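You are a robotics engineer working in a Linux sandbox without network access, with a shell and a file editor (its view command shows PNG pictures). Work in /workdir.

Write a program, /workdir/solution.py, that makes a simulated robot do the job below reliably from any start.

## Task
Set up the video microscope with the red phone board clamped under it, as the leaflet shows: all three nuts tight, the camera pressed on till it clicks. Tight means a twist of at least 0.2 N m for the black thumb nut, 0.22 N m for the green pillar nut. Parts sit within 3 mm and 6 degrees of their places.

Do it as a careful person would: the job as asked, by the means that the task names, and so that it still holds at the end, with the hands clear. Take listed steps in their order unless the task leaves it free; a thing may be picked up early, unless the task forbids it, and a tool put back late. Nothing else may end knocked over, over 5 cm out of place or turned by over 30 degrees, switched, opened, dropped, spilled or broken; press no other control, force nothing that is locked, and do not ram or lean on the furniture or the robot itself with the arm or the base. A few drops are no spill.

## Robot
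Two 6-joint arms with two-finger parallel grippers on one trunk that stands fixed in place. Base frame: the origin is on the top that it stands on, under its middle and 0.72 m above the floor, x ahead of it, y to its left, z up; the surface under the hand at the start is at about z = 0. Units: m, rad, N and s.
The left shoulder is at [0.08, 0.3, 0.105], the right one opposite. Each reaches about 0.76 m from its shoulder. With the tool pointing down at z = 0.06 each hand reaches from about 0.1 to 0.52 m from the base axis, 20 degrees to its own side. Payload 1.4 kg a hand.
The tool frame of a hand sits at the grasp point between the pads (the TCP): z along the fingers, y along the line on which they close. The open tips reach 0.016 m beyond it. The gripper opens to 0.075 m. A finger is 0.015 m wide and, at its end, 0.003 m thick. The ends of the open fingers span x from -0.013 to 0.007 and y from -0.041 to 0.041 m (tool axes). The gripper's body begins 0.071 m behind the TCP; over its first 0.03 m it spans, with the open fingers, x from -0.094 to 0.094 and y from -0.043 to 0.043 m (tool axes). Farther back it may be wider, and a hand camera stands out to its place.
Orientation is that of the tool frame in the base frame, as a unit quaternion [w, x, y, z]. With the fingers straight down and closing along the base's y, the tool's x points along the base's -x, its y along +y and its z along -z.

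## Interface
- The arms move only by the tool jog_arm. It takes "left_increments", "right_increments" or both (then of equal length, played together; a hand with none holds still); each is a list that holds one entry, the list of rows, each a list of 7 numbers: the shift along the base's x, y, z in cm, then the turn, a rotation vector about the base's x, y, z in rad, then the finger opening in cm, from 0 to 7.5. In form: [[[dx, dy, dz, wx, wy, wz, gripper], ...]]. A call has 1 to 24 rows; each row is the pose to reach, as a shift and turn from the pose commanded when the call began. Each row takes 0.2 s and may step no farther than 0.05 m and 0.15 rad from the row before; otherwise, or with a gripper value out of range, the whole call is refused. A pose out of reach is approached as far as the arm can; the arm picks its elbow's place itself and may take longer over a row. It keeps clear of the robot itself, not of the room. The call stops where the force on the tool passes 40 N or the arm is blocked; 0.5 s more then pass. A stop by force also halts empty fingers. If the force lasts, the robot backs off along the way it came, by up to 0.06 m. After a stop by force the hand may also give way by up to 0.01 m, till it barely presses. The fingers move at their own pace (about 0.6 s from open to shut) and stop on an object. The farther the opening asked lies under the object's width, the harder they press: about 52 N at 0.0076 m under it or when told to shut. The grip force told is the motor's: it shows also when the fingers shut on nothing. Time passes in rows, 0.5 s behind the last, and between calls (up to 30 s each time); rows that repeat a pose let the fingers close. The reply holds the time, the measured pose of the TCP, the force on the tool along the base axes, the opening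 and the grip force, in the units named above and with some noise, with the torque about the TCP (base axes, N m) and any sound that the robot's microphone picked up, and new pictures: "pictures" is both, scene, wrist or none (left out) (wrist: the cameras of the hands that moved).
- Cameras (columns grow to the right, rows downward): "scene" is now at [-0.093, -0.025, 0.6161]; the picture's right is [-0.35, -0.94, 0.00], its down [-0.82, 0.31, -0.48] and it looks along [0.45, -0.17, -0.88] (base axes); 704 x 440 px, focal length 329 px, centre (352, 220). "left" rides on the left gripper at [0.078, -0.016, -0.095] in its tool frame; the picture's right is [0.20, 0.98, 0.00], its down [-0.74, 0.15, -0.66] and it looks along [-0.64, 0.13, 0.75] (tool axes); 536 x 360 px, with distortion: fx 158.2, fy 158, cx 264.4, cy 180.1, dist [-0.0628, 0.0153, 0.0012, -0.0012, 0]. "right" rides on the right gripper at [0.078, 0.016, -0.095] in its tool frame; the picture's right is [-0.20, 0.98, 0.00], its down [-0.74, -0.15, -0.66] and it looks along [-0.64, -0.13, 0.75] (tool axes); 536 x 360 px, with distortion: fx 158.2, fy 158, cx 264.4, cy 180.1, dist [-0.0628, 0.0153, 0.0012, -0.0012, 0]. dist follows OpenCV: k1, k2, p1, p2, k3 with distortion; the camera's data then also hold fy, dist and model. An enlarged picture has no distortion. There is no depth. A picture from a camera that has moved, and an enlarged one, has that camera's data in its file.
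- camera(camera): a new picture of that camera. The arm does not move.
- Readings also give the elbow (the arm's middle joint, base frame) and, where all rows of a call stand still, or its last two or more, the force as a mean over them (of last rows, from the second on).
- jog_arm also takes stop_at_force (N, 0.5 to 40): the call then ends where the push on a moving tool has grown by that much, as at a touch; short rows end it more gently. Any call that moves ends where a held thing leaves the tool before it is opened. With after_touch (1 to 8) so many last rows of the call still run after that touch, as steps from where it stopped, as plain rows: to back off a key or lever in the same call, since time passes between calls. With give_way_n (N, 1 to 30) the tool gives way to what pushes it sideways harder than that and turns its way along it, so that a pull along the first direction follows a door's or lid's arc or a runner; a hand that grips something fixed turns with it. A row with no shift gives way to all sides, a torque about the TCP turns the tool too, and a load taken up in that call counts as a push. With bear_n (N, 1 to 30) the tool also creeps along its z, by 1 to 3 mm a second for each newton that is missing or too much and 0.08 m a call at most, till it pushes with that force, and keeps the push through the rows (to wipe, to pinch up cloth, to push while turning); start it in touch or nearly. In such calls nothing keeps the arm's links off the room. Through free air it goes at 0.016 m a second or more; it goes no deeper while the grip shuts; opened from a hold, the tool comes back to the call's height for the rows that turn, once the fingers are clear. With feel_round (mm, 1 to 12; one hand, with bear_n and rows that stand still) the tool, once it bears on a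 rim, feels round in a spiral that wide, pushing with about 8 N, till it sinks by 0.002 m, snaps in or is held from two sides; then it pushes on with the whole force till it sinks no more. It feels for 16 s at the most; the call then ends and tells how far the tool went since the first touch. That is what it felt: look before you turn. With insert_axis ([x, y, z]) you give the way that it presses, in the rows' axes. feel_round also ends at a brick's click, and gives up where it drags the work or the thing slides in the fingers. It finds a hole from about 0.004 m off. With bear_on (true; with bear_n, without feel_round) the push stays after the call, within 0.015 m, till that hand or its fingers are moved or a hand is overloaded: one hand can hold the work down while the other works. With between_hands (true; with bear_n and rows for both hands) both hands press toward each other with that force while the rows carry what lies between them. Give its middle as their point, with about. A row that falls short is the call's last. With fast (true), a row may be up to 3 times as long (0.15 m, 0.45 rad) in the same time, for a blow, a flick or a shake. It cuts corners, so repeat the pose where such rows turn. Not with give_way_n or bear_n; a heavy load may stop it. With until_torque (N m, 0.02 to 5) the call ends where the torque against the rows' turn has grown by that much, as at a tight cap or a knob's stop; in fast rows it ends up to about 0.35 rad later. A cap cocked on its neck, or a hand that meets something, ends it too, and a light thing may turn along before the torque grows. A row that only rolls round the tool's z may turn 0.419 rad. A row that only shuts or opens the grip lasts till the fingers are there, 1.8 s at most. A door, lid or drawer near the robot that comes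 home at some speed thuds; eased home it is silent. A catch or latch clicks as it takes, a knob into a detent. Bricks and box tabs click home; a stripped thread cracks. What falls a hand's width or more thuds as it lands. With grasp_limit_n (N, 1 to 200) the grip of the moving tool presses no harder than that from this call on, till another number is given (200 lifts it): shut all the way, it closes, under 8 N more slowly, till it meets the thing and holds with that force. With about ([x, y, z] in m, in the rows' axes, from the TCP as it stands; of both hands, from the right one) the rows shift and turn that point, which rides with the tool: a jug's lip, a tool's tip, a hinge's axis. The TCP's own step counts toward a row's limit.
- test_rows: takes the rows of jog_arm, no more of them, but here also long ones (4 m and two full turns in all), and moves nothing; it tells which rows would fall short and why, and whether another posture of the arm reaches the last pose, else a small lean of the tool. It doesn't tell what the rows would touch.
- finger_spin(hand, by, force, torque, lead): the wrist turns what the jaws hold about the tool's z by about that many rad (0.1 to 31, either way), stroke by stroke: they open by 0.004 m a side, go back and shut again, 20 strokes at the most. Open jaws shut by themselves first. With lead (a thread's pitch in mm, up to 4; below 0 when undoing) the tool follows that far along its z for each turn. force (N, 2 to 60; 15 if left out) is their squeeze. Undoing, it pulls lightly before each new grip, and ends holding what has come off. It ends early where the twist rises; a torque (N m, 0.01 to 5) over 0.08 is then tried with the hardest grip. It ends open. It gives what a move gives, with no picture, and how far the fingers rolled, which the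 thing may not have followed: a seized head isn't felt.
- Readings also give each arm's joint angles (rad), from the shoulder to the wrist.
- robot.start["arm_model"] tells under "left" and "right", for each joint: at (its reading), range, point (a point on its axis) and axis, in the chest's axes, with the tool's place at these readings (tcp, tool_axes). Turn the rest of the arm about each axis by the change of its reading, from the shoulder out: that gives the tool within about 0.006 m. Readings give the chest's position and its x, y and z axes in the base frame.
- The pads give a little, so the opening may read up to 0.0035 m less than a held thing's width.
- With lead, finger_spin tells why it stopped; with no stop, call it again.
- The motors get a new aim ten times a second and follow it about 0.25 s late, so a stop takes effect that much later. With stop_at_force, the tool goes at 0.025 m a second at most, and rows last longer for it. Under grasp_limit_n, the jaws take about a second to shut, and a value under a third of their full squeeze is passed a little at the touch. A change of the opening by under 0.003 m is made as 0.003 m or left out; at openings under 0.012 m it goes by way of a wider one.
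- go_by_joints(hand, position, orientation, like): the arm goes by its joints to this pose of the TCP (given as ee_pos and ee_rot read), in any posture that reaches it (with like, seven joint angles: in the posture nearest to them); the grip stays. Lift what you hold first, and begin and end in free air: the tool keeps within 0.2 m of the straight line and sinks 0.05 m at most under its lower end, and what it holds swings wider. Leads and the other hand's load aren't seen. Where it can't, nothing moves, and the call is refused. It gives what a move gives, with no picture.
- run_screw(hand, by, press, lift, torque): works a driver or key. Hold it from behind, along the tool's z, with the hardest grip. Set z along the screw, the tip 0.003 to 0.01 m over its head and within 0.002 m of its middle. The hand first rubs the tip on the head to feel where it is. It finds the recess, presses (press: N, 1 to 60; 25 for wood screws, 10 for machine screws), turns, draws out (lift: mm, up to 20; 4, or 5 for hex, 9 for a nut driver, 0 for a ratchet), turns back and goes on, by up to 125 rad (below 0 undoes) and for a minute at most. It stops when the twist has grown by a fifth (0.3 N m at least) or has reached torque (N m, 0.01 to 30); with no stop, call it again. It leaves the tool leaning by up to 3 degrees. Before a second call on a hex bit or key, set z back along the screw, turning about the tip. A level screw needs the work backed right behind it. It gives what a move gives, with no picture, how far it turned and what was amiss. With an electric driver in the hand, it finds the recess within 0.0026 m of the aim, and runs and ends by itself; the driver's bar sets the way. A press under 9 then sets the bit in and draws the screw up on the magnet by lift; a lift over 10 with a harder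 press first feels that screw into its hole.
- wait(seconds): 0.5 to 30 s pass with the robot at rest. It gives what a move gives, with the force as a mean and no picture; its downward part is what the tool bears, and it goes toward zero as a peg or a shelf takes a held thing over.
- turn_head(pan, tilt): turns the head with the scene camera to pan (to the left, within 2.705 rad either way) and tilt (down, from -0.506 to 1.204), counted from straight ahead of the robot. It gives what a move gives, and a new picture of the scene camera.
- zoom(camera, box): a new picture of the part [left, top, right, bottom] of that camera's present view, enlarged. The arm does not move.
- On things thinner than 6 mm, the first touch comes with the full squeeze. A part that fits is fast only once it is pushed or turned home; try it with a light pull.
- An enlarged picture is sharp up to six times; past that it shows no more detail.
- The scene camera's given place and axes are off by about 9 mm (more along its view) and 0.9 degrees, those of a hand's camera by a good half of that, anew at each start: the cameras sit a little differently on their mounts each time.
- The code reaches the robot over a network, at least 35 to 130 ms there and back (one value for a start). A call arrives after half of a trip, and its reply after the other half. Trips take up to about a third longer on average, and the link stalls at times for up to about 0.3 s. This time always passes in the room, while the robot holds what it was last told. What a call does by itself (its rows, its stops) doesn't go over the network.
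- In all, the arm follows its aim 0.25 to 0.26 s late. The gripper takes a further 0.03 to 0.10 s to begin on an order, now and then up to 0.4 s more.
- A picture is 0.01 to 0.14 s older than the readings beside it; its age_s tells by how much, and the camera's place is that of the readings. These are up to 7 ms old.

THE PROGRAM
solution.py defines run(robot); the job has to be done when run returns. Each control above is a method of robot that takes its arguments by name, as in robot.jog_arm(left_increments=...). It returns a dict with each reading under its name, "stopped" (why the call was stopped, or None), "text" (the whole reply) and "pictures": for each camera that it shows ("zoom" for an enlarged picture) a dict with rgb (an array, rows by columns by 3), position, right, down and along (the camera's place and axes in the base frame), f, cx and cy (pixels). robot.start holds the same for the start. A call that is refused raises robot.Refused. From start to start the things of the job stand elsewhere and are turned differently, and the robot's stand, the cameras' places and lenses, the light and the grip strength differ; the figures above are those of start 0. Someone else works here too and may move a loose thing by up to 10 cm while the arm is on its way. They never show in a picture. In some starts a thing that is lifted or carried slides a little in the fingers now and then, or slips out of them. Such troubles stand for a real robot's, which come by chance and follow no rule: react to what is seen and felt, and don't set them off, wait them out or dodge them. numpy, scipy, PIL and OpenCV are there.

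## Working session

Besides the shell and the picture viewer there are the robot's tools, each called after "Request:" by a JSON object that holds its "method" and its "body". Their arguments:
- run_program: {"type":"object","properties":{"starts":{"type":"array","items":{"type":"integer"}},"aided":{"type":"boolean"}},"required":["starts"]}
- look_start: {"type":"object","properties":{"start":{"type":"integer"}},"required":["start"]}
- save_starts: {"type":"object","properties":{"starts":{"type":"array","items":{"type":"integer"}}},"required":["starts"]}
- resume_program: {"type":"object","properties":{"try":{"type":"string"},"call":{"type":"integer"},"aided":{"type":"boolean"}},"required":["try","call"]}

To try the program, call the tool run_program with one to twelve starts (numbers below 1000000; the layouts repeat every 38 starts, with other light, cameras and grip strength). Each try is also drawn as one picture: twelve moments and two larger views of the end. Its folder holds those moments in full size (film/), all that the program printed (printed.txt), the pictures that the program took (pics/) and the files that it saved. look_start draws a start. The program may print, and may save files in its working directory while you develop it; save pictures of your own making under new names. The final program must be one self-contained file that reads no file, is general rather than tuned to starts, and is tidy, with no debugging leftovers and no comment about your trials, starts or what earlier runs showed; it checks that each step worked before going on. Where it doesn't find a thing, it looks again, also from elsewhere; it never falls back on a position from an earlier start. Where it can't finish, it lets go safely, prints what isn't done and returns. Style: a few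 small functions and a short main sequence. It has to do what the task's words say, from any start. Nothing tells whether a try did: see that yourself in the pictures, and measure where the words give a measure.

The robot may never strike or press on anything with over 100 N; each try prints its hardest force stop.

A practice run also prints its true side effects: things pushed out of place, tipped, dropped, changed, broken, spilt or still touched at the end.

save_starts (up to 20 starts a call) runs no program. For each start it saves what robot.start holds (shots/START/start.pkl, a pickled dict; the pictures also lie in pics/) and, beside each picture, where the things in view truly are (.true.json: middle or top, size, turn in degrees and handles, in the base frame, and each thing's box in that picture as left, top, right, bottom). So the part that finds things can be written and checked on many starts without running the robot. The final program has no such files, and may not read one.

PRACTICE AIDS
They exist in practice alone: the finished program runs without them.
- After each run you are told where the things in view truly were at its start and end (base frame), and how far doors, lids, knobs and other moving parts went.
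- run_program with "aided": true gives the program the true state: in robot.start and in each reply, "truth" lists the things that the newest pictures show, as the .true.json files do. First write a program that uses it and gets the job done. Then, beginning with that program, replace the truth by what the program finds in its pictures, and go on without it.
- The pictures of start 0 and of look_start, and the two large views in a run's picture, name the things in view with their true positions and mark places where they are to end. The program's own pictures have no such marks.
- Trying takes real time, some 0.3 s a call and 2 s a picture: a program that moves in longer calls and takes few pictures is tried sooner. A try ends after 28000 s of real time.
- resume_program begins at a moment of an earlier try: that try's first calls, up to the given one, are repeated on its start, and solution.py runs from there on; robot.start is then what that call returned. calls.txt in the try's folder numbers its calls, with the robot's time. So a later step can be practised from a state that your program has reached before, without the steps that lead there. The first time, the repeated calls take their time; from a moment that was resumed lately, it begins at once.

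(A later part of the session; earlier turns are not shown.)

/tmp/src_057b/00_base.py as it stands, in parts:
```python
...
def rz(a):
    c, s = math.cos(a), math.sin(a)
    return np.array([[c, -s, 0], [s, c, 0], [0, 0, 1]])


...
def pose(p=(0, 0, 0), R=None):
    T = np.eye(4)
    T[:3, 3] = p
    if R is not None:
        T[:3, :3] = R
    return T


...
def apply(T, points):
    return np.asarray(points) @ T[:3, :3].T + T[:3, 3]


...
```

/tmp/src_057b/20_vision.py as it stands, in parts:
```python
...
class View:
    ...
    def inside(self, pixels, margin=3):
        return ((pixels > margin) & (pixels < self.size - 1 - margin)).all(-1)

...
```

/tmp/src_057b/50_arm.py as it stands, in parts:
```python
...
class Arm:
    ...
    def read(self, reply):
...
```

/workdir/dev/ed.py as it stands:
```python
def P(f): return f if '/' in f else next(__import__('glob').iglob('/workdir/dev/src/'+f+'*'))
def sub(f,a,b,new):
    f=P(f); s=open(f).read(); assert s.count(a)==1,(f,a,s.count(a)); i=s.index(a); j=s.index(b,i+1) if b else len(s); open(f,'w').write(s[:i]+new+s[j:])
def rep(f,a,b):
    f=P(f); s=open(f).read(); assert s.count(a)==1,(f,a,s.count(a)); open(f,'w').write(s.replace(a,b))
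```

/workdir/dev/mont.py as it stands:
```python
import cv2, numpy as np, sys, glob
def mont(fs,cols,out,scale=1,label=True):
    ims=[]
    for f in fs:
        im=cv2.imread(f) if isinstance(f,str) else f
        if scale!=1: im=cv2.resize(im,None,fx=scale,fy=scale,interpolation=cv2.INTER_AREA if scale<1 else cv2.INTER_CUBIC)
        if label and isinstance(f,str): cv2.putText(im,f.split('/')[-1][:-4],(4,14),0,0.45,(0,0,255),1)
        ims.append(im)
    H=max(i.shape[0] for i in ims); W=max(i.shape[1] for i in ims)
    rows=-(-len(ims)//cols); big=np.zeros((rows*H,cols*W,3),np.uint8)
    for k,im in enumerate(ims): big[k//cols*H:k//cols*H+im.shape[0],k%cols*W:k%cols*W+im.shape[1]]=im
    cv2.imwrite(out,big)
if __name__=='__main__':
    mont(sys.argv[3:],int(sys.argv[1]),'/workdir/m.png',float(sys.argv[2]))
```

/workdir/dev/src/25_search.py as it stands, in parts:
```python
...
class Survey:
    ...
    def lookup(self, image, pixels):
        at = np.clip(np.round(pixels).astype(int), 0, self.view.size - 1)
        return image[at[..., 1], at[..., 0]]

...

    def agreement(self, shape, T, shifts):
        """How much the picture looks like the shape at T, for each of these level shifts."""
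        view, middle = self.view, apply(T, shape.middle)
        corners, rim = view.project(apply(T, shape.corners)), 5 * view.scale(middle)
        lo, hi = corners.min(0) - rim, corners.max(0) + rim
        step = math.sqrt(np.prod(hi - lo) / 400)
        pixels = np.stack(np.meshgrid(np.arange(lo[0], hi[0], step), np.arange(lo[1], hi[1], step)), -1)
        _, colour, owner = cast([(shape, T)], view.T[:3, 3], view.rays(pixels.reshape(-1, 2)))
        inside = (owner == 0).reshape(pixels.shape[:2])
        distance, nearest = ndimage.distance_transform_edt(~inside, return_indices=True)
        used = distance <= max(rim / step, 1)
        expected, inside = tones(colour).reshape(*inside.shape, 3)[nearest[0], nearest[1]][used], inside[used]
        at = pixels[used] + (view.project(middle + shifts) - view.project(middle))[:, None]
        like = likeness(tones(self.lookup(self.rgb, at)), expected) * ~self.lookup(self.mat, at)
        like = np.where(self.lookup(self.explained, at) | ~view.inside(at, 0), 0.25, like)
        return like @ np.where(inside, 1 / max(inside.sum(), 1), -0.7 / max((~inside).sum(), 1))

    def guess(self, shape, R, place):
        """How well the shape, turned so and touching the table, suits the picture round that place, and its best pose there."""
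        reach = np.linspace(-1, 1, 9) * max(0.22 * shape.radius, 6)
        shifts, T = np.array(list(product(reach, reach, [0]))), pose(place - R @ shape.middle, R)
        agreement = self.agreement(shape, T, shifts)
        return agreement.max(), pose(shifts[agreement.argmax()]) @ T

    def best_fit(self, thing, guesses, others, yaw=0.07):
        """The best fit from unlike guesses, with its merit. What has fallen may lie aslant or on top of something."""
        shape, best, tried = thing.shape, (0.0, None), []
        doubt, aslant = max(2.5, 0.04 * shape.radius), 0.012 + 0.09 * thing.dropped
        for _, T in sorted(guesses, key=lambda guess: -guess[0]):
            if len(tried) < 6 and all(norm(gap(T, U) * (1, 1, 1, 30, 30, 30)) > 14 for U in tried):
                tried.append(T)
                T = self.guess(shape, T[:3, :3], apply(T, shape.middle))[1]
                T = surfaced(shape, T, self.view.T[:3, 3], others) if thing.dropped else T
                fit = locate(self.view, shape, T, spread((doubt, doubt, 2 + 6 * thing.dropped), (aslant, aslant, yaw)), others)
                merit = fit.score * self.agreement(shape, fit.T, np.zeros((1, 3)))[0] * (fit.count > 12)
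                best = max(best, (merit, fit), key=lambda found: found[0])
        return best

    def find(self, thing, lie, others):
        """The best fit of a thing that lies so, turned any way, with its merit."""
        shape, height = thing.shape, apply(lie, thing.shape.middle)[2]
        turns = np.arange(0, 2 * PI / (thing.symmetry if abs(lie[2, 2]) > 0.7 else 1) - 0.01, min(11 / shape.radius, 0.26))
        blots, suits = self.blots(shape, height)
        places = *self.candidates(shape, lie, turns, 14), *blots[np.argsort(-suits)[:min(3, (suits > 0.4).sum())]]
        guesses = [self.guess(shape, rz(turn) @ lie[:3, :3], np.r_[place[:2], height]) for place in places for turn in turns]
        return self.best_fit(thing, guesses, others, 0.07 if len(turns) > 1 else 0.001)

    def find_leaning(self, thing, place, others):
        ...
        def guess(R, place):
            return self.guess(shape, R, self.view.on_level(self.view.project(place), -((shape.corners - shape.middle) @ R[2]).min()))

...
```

View /workdir/m.png

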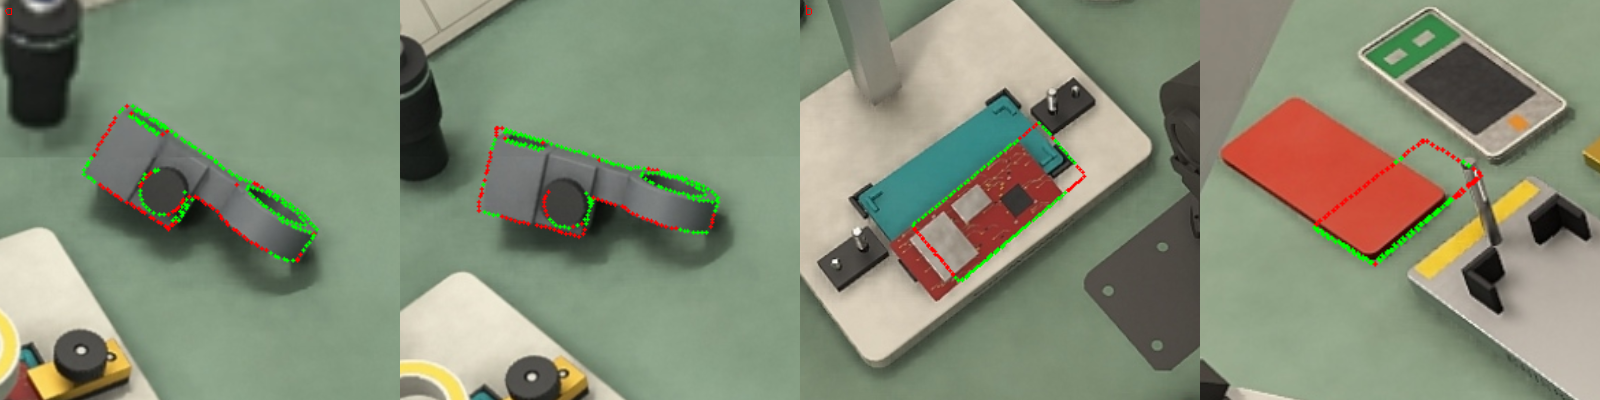

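```bash
cd /workdir; cat > /tmp/e6.py <<'EOF'
exec(open('/workdir/dev/ed.py').read())
rep('25','''        like = np.where(self.lookup(self.explained, at) | ~view.inside(at, 0), 0.25, like)
''','''        unknown = np.where(inside, np.maximum(0.6 * like, 0.25), np.minimum(like, 0.25)) if on_top else 0.25
        like = np.where(view.inside(at, 0), np.where(self.lookup(self.explained, at), unknown, like), 0.25)
''')
rep('25','def agreement(self, shape, T, shifts):\n        """How much the picture looks like the shape at T, for each of these level shifts."""\n        view, middle = self.view, apply(T, shape.middle)',
 'def agreement(self, thing, T, shifts):\n        """How much the picture looks like the thing at T, for each of these level shifts. What has fallen may lie on something known."""\n        shape, view, middle = thing.shape, self.view, apply(T, thing.shape.middle)')
rep('25','if on_top else','if thing.dropped else')
rep('25','''    def guess(self, shape, R, place):
        """How well the shape, turned so and touching the table, suits the picture round that place, and its best pose there."""
        reach = np.linspace(-1, 1, 9) * max(0.22 * shape.radius, 6)
        shifts, T = np.array(list(product(reach, reach, [0]))), pose(place - R @ shape.middle, R)
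        agreement = self.agreement(shape, T, shifts)''','''    def guess(self, thing, R, place):
        """How well the thing, turned so, suits the picture with its middle near that place, and its best pose there."""
        reach = np.linspace(-1, 1, 9) * max(0.22 * thing.shape.radius, 6)
        shifts, T = np.array(list(product(reach, reach, [0]))), pose(place - R @ thing.shape.middle, R)
        agreement = self.agreement(thing, T, shifts)''')
rep('25','self.guess(shape, T[:3','self.guess(thing, T[:3'); rep('25','self.agreement(shape, fit.T','self.agreement(thing, fit.T'); rep('25','self.guess(shape, rz(','self.guess(thing, rz('); rep('25','self.guess(shape, R, self','self.guess(thing, R, self')
EOF
python3 /tmp/e6.py; grep -n "FOUND\|SEARCH" runs/056_start82/dbg.txt | head -3; grep -n "FOUND\|SEARCH" runs/057_start191/dbg.txt | head -8; ls runs/056_start82/ck*;  export OMP_NUM_THREADS=1; (python3 dev/t_drop.py 056_start82 0 "(2,3)" /tmp/a.png > /tmp/o1 2>&1 & python3 dev/t_drop.py 057_start195 1 "(15,16)" /tmp/b.png >/tmp/o2 2>&1; wait); cat /tmp/o1 /tmp/o2 | sed 's/array//g';  python3 dev/mont.py 2 1 /tmp/a.png /tmp/b.png
```

```text
72:[55 97s] SEARCH right thumb nut
82:[104 168s] FOUND right thumb nut [586. 111.  -0.] up 1.00 views 9
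98:[119 221s] SEARCH teal cradle
75:[57 98s] SEARCH right gold clamp
83:[96 145s] FOUND right gold clamp [ 130. -100.   -0.] up 1.00 views 6
201:[212 424s] SEARCH red phone board
236:[291 648s] FOUND NOT red phone board [ 284. -381.   21.] up 1.00 views 16
237:[291 648s] SEARCH red phone board
270:[367 844s] FOUND NOT red phone board [ 284. -381.   21.] up 1.00 views 16
271:[367 844s] SEARCH red phone board
276:[373 855s] FOUND red phone board [ 246. -381.   28.] up -0.96 views 2
runs/056_start82/ck_0_104.z
   lie [0. 0. 1.] merit 0.36 (0.62, ([ 455., -114.,    1.]), ([-0.01, -0.04,  1.  ]))
   lie [-0.  0. -1.] merit 0.58 (0.98, ([ 449., -114.,    2.]), ([ 0.,  0., -1.]))
2 right 0.58 2s []
   lie [0. 0. 1.] merit 0.61 (0.97, ([ 447., -115.,    7.]), ([-0.  ,  0.01,  1.  ]))
   lie [-0.  0. -1.] merit 0.63 (0.99, ([ 449., -115.,    2.]), ([ 0.01,  0.  , -1.  ]))
3 scene 0.61 3s []
   lie [0. 0. 1.] merit 0.64 (1.0, ([ 154., -172.,   23.]), ([ 0.31, -0.03,  0.95]))
   lie [-0.  0. -1.] merit 0.35 (0.67, ([ 150., -189.,   36.]), ([-0.22,  0.17, -0.96]))
15 scene 0.64 6s [([0.15, -0.177, 0.024], [0.016, 0.031])]
   lie [0. 0. 1.] merit 0.18 (0.43, ([ 155., -205.,   27.]), ([-0.29, -0.03,  0.96]))
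   lie [-0.  0. -1.] merit 0.32 (0.64, ([ 150., -188.,   37.]), ([-0.09,  0.11, -0.99]))
   LEAN merit 0.57 (0.95, ([ 147., -162.,   40.]), ([-0.5 , -0.59, -0.63]))
16 scene 0.57 13s [([0.15, -0.177, 0.024], [0.016, 0.031])]
```

View /workdir/m.png

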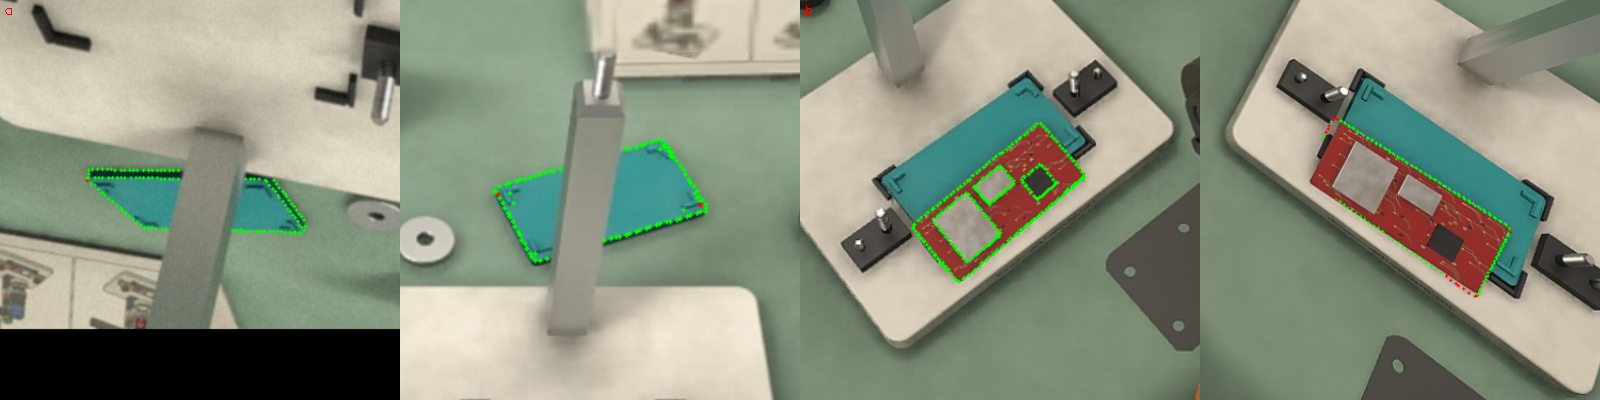

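```bash
cd /workdir; python3 - <<'EOF'
exec(open('/workdir/dev/ed.py').read())
rep('25','len(tried) < 6 and','len(tried) < 6 + 8 * thing.dropped and')
EOF
export OMP_NUM_THREADS=1; (python3 dev/t_drop.py 056_start82 0 "(11,12)" /tmp/a.png > /tmp/o1 2>&1 & python3 dev/t_drop.py 057_start195 1 "(16,17)" /tmp/b.png >/tmp/o2 2>&1; wait); cat /tmp/o1 /tmp/o2 | sed 's/array//g';  python3 dev/mont.py 2 1 /tmp/a.png /tmp/b.png
```

```text
   lie [0. 0. 1.] merit 0.24 (0.39, ([477.,  -0.,  64.]), ([-0.05,  0.05,  1.  ]))
   lie [-0.  0. -1.] merit 0.24 (0.4, ([463.,   3.,  72.]), ([ 0.11,  0.06, -0.99]))
   LEAN merit 0.66 (0.8, ([486.,   7.,  42.]), ([0.79, 0.07, 0.61]))
11 right 0.66 17s []
   lie [0. 0. 1.] merit 0.22 (0.34, ([468.,  10.,  60.]), ([ 0.02, -0.17,  0.99]))
   lie [-0.  0. -1.] merit 0.21 (0.36, ([450.,  13.,  72.]), ([-0.03,  0.  , -1.  ]))
   LEAN merit 0.65 (0.82, ([471.,  10.,  54.]), ([ 0.78, -0.04, -0.63]))
12 scene 0.65 14s []
   lie [0. 0. 1.] merit 0.18 (0.43, ([ 155., -205.,   27.]), ([-0.29, -0.03,  0.96]))
   lie [-0.  0. -1.] merit 0.32 (0.64, ([ 150., -188.,   37.]), ([-0.09,  0.11, -0.99]))
   LEAN merit 0.57 (0.95, ([ 147., -162.,   40.]), ([-0.5 , -0.59, -0.63]))
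16 scene 0.57 18s [([0.15, -0.177, 0.024], [0.016, 0.031])]
   lie [0. 0. 1.] merit 0.19 (0.44, ([ 155., -206.,   26.]), ([-0.27, -0.01,  0.96]))
   lie [-0.  0. -1.] merit 0.52 (0.87, ([ 145., -167.,   43.]), ([ 0.19,  0.03, -0.98]))
17 scene 0.52 8s [([0.15, -0.177, 0.024], [0.016, 0.031])]
```

View /workdir/m.png

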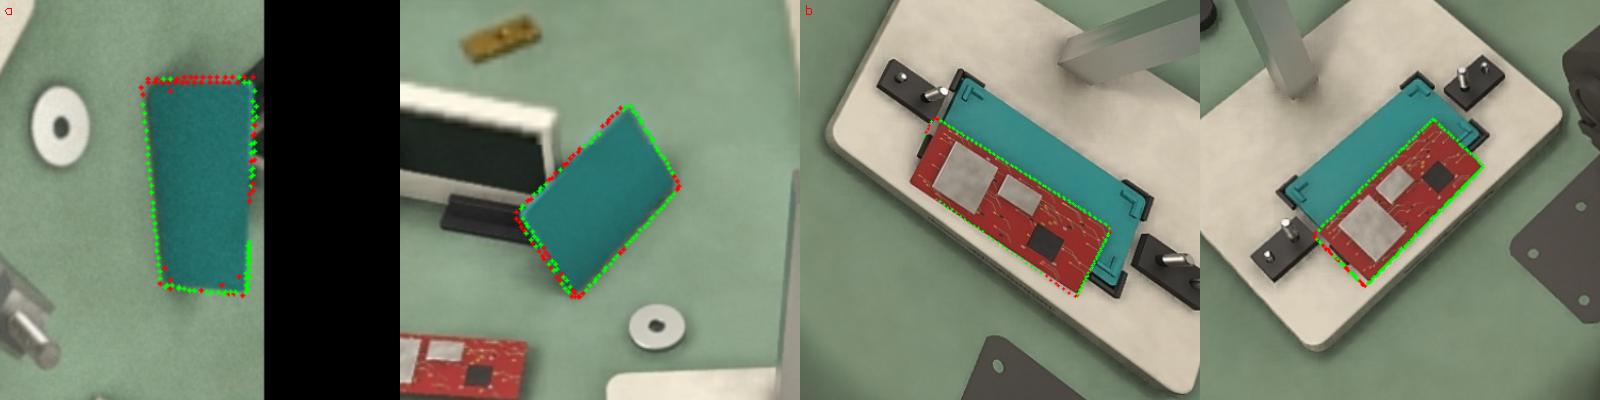

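```bash
cd /workdir; ls; ls dev dev/src dev/exp; wc -l dev/src/*
```

```text
__pycache__
dev
leaf.png
m.png
m1.png
m2.png
pics
runs
shots
solution.py
start0
dev:
build.py
cache
ck.py
ed.py
exp
go.py
kin0.py
lib.py
log.sh
mock.py
mont.py
plans.sh
shapes_par.py
src
stand_fit.pkl
stands.json
sum.py
t_cal.py
t_cal2.py
t_cal3.py
t_col.py
t_drop.py
t_fast.py
t_find.py
t_fing.py
t_fing2.py
t_kin.py
t_lie.py
t_miss.py
t_obs.py
t_parts.py
t_plan.py
t_refit.py
t_seat.py
t_stand.py
t_stands.py
t_tell.py
t_why.py
truth.py
util.py
views.py

dev/exp:
arm0.py
calib.py
dbg.py
drops.py
e10.py
e12.py
e14.py
e19.py
e26.py
e28.py
e32.py
e34.py
e35.py
e37.py
e38.py
e39.py
main1.py
stops.py
upset.py
wrist.py

dev/src:
00_base.py
10_solid.py
15_models.py
20_vision.py
25_search.py
30_kin.py
40_belief.py
50_arm.py
60_bench.py
70_plan.py
80_survey.py
85_skills.py
90_main.py
   111 dev/src/00_base.py
   128 dev/src/10_solid.py
   120 dev/src/15_models.py
   187 dev/src/20_vision.py
   189 dev/src/25_search.py
    63 dev/src/30_kin.py
    87 dev/src/40_belief.py
   299 dev/src/50_arm.py
   306 dev/src/60_bench.py
   437 dev/src/70_plan.py
   186 dev/src/80_survey.py
   415 dev/src/85_skills.py
   128 dev/src/90_main.py
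  2656 total
```

```bash
cd /workdir; cat dev/src/80_survey*; cat dev/t_find.py
```

```text
# ---------------------------------------------------------------- getting to know the bench

SURE, LIKELY, DOUBTFUL, FAINT = 0.42, 0.33, 0.2, 0.1          # merits of a sighting


def rise(arm):
    """Takes a hand from where it starts up and back over its own foot."""
    (x, y, _), path, T = arm.T[:3, 3], [], arm.T
    for height, tilt in ((135, 0.05), (175, 0.2), (220, 0.38), (290, 0.65)):
        start, T = T, pose((x, y, height), ry(PI - tilt))
        path += arm.along(T, start=start)
    arm.send(path)
    arm.swing(PARKED)


def mark(thing, surveys):
    for survey in surveys:
        survey.camera.recall(survey.view)
        survey.explain(thing.shape, thing.T)


def sight(bench, thing, survey):
    """The best fit of the thing in a wide view, with its merit. In doubt it is upright; if it fits no way, it may lean."""
    survey.camera.recall(survey.view)
    others = bench.scene(thing) + survey.bodies
    finds = [survey.find(thing, lie, others) for lie in thing.lies()]
    merit, fit = max(finds, key=lambda find: find[0] * (1.12 if find is finds[0] else 1))
    if thing.dropped and FAINT < merit < SURE + 0.1:
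        leaning = survey.find_leaning(thing, apply(fit.T, thing.shape.middle), others)
        merit, fit = leaning if leaning[0] > max(merit, SURE) + 0.05 else (merit, fit)
    return merit, fit, survey


def repose(bench, thing, T, eye):
    """Where on its line of sight a thing rests that was seen at T, and the doubt about that."""
    way, lie = (eye - T[:3, 3]) / (eye - T[:3, 3])[2], thing.lie(T)
    level = levelled(pose(way * (lie[2, 3] - T[2, 3])) @ T, lie)
    aslant = norm(gap(level, T)[3:]) > 0.1
    if not (thing.dropped and (aslant or sunk(thing.shape, level, bench.scene(thing)))):
        return level, ON_TABLE
    T = pose(-way * apply(T, thing.shape.corners)[:, 2].min()) @ T if aslant else level
    return surfaced(thing.shape, T, eye, bench.scene(thing)), spread((25, 25, 1.5), (0.05, 0.05, 0.2))


def adopt(bench, thing, fit, survey):
    """Takes the thing to be where the fit says; if it is new, it and its holder are entered in the first surveys."""
    survey.camera.recall(survey.view)
    thing.put(None, *repose(bench, thing, fit.T, survey.view.T[:3, 3]))
    thing.found = bench.learn(survey.camera, thing, fit)
    if not thing.mapped:
        for other in bench.surveys:
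            other.camera.recall(other.view)
            if other is not survey and survey in bench.surveys:
                bench.see(other.view, other.camera, thing, least=0.6)
        thing.mapped = True
        mark(thing, bench.surveys)
        if thing.rest:
            holder = bench.add(Thing(bench.belief, 'holder', HOLDER if thing.shape is MONITOR else BLOCK, 2))
            holder.put(thing, lifted(thing.T, -thing.rest), spread(0.5, 0.005))
            holder.attach(None)
            holder.found = True
            mark(holder, bench.surveys)


def survey_table(bench):
    """Looks for the stand and all parts, the coloured and the large ones first, and maps what else stands about."""
    bench.surveys = [Survey(bench.head, bench.head.mosaic(pan, TABLE_GRID), bench.robot_bodies()) for pan in (0.5, -0.6)]
    for thing in sorted(bench.things, key=lambda t: (t is not bench.stand, np.ptp(t.shape.solids[0].colour) < 60, -t.shape.radius)):
        merit, *find = max((sight(bench, thing, survey) for survey in bench.surveys), key=lambda find: find[0])
        if merit > SURE:
            adopt(bench, thing, *find)
    bench.clutter = Clutter(bench.surveys)


def see_fingers(bench, arm):
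    """Learns how the hand's camera sits from a picture of the fingers."""
    jaws = bench.jaws
    jaws.shape = fingers(round(arm.width, 1))
    jaws.put(arm, arm.T, spread(0.1, 0.001))
    return bench.see(arm.camera.zoom(jaws.corners[jaws.shape.corners[:, 2] > -50]), arm.camera, jaws, least=0.35, others=[])


def outlooks(bench, arm, point, cost=norm, beside=(PARKED,)):
    """Joint angles, all in free air, at which the hand's camera has the point before it, sorted by a cost of the way from there to the camera."""
    choices = []
    for q in bench.chance.uniform((-1.7, -0.7, 0.6, -0.2, -0.9, -1.2), (1.7, 1.0, 2.2, 1.4, 0.9, 1.2), (12000, 6)):
        T = arm.tool(q)
        eye = T @ arm.camera.local
        x, y, z = apply(inv(eye), point)
        if 110 < T[2, 3] < 260 + 0.7 * point[2] and T[2, 2] < -0.4 and abs(x) < 0.7 * z and abs(y) < 0.45 * z and arm.nimble(q):
            choices.append((cost(eye[:3, 3] - point), q))
    choices = (q for _, q in sorted(choices, key=lambda choice: choice[0]) if (arm.balls(q, WIDE_OPEN) @ (0, 0, 1, -1)).min() > 92)
    return list(islice((q for q in choices if bench.clearance(arm, [q], WIDE_OPEN, beside=beside)[0] > 36), 40))


def calibrate(bench):
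    """Learns where the hands and cameras truly are, from unlike views of the stand and of the fingers."""
    bench.look(bench.head, [bench.stand])
    for arm in bench.arms:
        see_fingers(bench, arm)
        choices, visited = outlooks(bench, arm, bench.stand.middle), []
        for _ in choices[:4]:
            visited.append(max(choices, key=lambda q: min((norm(q - other) for other in visited), default=0)))
            if bench.visit(arm, visited[-1]):
                bench.look(arm.camera, [bench.stand])
                see_fingers(bench, arm)
    bench.clutter = Clutter(bench.surveys)


def peer(bench, interest):
    """A hand's view of the patch of table that is of most interest; what it shows is of no more interest after."""
    near = np.linalg.norm(TABLE_GRID[interest > 0, None] - TABLE_GRID[interest > 0], axis=2) < 70
    rows = np.flatnonzero(interest)[near[np.argmax(near @ interest[interest > 0])]]
    points, options = TABLE_GRID[rows] + 5 * UP, []
    for arm in bench.arms:
        for q in outlooks(bench, arm, points.mean(0)):
            shown = in_sight(arm, q, points, bench.scene() + arm.bodies(q)[:1])
            options.append((shown @ interest[rows] / (300 + norm(arm.tool(q)[:3, 3] - points.mean(0))), arm, q, shown))
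    interest[rows] /= 2
    if options:
        _, arm, q, shown = max(options, key=lambda option: option[0])
        interest[rows[shown]] = 0
        if bench.visit(arm, q, WIDE_OPEN):
            yield Survey(arm.camera, arm.camera.zoom(points, 50), bench.robot_bodies())


def wide_views(bench, place, interest):
    """Ever more views of the table: round that place, all over, behind the arms, and into the places that stay of interest."""
    head, way = bench.head, place - bench.head.T[:3, 3]
    near = TABLE_GRID[np.linalg.norm((TABLE_GRID - place)[:, :2], axis=1) < 150]
    for arm in bench.arms:
        if len(near) and arm.T[2, 3] < 300:
            yield Survey(arm.camera, arm.camera.zoom(near), bench.robot_bodies())
        bench.park(arm)
    for pan, points in ((math.atan2(way[1], way[0]), near), (0.7, TABLE_GRID), (-0.8, TABLE_GRID)):
        yield Survey(head, head.mosaic(pan, points), bench.robot_bodies())
    for arm in bench.arms:
        behind = TABLE_GRID[(TABLE_GRID[:, 0] < 250) & (TABLE_GRID[:, 1] * SIDE[arm.hand] > 250)]
        for q in outlooks(bench, arm, np.array([300.0, 0, 0]))[:1]:
            if bench.visit(arm, q):
                yield Survey(head, head.mosaic(1.1 * SIDE[arm.hand], behind), bench.robot_bodies())
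    for _ in range(10):
        if interest.any():
            yield from peer(bench, interest)


def clues(thing, survey, merit, fit):
    """How much each point of the table is worth a closer look: where the thing may show, or something else of its size does."""
    hints = list(zip(*survey.blots(thing.shape, 5.0)))
    hints += [(apply(fit.T, thing.shape.middle), 4 * merit)] if merit > DOUBTFUL else []
    return np.max([weight * (np.linalg.norm((TABLE_GRID - place)[:, :2], axis=1) < 30) for place, weight in hints + [(0, 0)]], 0)


def search(bench, thing, least=SURE):
    """Searches for a thing that was hidden, moved or dropped. What is hidden or doubtful gets a closer look."""
    place = thing.middle if thing.mapped else np.mean([other.middle for other in bench.things if other.found] or TABLE_GRID, 0)
    nearness = 1 / (1 + (np.linalg.norm((TABLE_GRID - place)[:, :2], axis=1) / (120 if thing.mapped else 400)) ** 2)
    nearness *= (bench.clutter.distance(TABLE_GRID + 100 * UP) > 15) & (TABLE_GRID[:, 0] > 0)
    vacant = np.min([shape.distance(apply(inv(T), TABLE_GRID + 3 * UP)) for shape, T in bench.scene() + bench.robot_bodies()], 0) > 8
    interest, hinted = nearness * vacant, np.zeros(len(TABLE_GRID))
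    for survey in wide_views(bench, place, interest):
        for other in bench.things:
            if other.found and other is not thing:
                mark(other, [survey])
        merit, fit, _ = sight(bench, thing, survey)
        if merit > least:
            adopt(bench, thing, fit, survey)
            bench.clutter = Clutter(bench.surveys)
            return True
        if survey.camera is bench.head:
            pixels = survey.view.project(TABLE_GRID)
            hinted = np.maximum(hinted, 8 * nearness * clues(thing, survey, merit, fit))
            interest[:] = np.maximum(interest * (~survey.view.inside(pixels) | survey.lookup(survey.covered | survey.robot, pixels)), hinted)
    return False


def find_again(bench, thing):
    """Searches again and again: from the second time as for a thing that has fallen, and at last less strictly."""
    for least in (SURE, SURE, LIKELY):
        if search(bench, thing, least):
            return
        if thing.mapped:
            thing.lose()
    raise Hopeless(f'the {thing.name} is not to be found')


# offline survey on saved views: t_find.py runs/X ...
exec(open('/workdir/dev/lib.py').read())
os.chdir('/tmp'); exec(open('/workdir/dev/exp/dbg.py').read()); os.chdir('/workdir'); D.pics=False
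import resource
class Rob: pass
def offline(run):
    o=pickle.load(open(run+'/views.pkl','rb')); truth=sum((v['truth'] for v in o),[]); o=[v for v in o if v.get('cam','scene')=='scene'][:2]
    r=Rob(); r.start=pickle.load(open('/workdir/shots/0/start.pkl','rb')); b=Bench(r); add_kit(b); parts=b.parts; views=iter(o)
    for a,q in zip(b.arms,o[0]['q']): a.reading=a.aim=q
    def mosaic(pan,pts,*a):
        v=next(views); T=v['T']
        V=View(dict(rgb=cv2.imdecode(v['rgb'],1)[:,:,::-1].copy(),f=v['f'],cx=v['centre'][0]+.5,cy=v['centre'][1]+.5,position=T[:3,3]/1000,right=T[:3,0],down=T[:3,1],along=T[:3,2])); b.head.recall(V); return V
    b.head.mosaic=mosaic
    return b,parts,[truth_pose(t) for t in truth if t['name'] in TRUTH]
def surveys_of(b): return [Survey(b.head,b.head.mosaic(0,0),b.robot_bodies()) for _ in range(2)]
if __name__=='__main__':
  _sight=sight
  for run in sys.argv[1:]:
    b,parts,truth=offline(run); out=[]; t0=time.time(); M={}
    def sight(bench,thing,survey):
        r=_sight(bench,thing,survey); M.setdefault(thing,[]).append(r); return r
    survey_table(b); S=b.surveys
    for p in [b.stand]+parts:
        c=[T for n,T in truth if n==key_of(p)]; flag=''; m=max(M[p],key=lambda r:r[0])
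        if not p.found: flag='!MISSED'+(f'({min(norm(T[:3,3]-m[1].T[:3,3]) for T in c):.0f},sc{m[1].score:.2f})' if c and m[1] else '')
        elif c:
            T=min(c,key=lambda T:norm(T[:3,3]-p.T[:3,3])); s=2*PI/p.symmetry; e=norm(T[:3,3]-p.T[:3,3]); y=math.degrees((yaw_of(p.T)-yaw_of(T)+s/2)%s-s/2)
            if e>28 or (abs(y)>5 and p.symmetry<9): flag=f'!BAD({e:.0f},{y:.0f})'
        elif p is not b.stand: flag='?'
        if flag or m[0]<0.52 or os.environ.get('ALL'): out.append(f'{(key_of(p) or "stand")[:4]} {100*m[0]:.0f}'+flag)
    print(run[5:],f'{time.time()-t0:.0f}s',', '.join(out),flush=True)
    ims=[]
    for s in S:
        b.head.recall(s.view); im=overlay(s.view,b.scene()); im[s.robot]//=2; ims.append(cv2.resize(im,None,fx=.45,fy=.45,interpolation=cv2.INTER_AREA))
    cv2.imwrite(f'/tmp/survey_{run.split("start")[-1]}.png',np.hstack(ims)); del S,b
```

```bash
cd /workdir; ls runs | tail -40 | tr '\n' ' '; export OMP_NUM_THREADS=1; (timeout 500 python3 dev/t_find.py $(ls -d runs/056_start* | head -6) > /tmp/f1.txt 2>&1 &) ; timeout 500 python3 dev/t_find.py $(ls -d runs/056_start* | tail -6) > /tmp/f2.txt 2>&1; sleep 10; cat /tmp/f1.txt /tmp/f2.txt
```

```text
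054_start43 054_start46 054_start47 054_start50 054_start96 055_start42 055_start44 055_start45 055_start48 055_start49 055_start51 055_start52 055_start53 055_start54 055_start55 055_start56 056_start57 056_start61 056_start63 056_start64 056_start65 056_start69 056_start70 056_start71 056_start72 056_start73 056_start75 056_start82 057_start190 057_start191 057_start195 057_start199 057_start203 057_start207 057_start211 057_start212 057_start214 057_start218 057_start219 057_start220 056_start57 82s crad 87?, boar 65?, clam 75?, clam 68?, thum 71?, thum 64?, long 70?, lamp 69?, oran 61?, focu 52?, brac 70?, wash 73?, gree 76?, lens 65?, came 58?, moni 72?
056_start61 89s crad 87?, boar 66?, clam 73?, clam 59?, thum 70?, thum 69?, long 59?, lamp 72?, oran 48?, focu 53?, brac 74?, wash 82?, gree 71?, lens 69?, came 57?, moni 74?
056_start63 93s crad 87?, boar 61?, clam 77?, clam 64?, thum 71?, thum 68?, long 65?, lamp 74?, oran 59?, focu 56?, brac 75?, wash 78?, gree 73?, lens 66?, came 57?, moni 77?
056_start64 81s crad 87?, boar 69?, clam 82?, clam 78?, thum 77?, thum 64?, long 61?, lamp 73?, oran 67?, focu 55?, brac 70?, wash 70?, gree 49?, lens 66?, came 58?, moni 67?
056_start65 83s crad 82?, boar 63?, clam 83?, clam 78?, thum 76?, thum 74?, long 70?, lamp 80?, oran 70?, focu 61?, brac 83?, wash 20!MISSED, gree 67?, lens 72?, came 48?, moni 74?
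056_start69 67s crad 85?, boar 64?, clam 64?, clam 56?, thum 73?, thum 66?, long 66?, lamp 72?, oran 58?, focu 52?, brac 79?, wash 74?, gree 31!MISSED, lens 65?, came 55?, moni 73?
056_start70 79s crad 84?, boar 62?, clam 76?, clam 72?, thum 71?, thum 69?, long 66?, lamp 30!MISSED, oran 60?, focu 59?, brac 57?, wash 59?, gree 70?, lens 70?, came 33!MISSED, moni 71?
056_start71 85s crad 84?, boar 63?, clam 70?, clam 70?, thum 77?, thum 70?, long 68?, lamp 72?, oran 56?, focu 59?, brac 74?, wash 74?, gree 77?, lens 74?, came 57?, moni 69?
056_start72 94s crad 88?, boar 61?, clam 51?, clam 26!MISSED, thum 74?, thum 73?, long 71?, lamp 74?, oran 40!MISSED, focu 53?, brac 76?, wash 77?, gree 66?, lens 68?, came 59?, moni 73?
056_start73 79s crad 84?, boar 62?, clam 77?, clam 66?, thum 79?, thum 77?, long 78?, lamp 72?, oran 61?, focu 55?, brac 44?, wash 63?, gree 67?, lens 64?, came 45?, moni 74?
056_start75 72s crad 80?, boar 66?, clam 76?, clam 71?, thum 72?, thum 66?, long 59?, lamp 61?, oran 56?, focu 50?, brac 60?, wash 79?, gree 70?, lens 57?, came 46?, moni 71?
056_start82 76s crad 61?, boar 61?, clam 74?, clam 49?, thum 73?, thum 13!MISSED, long 70?, lamp 73?, oran 62?, focu 53?, brac 81?, wash 77?, gree 72?, lens 65?, came 54?, moni 72?
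```

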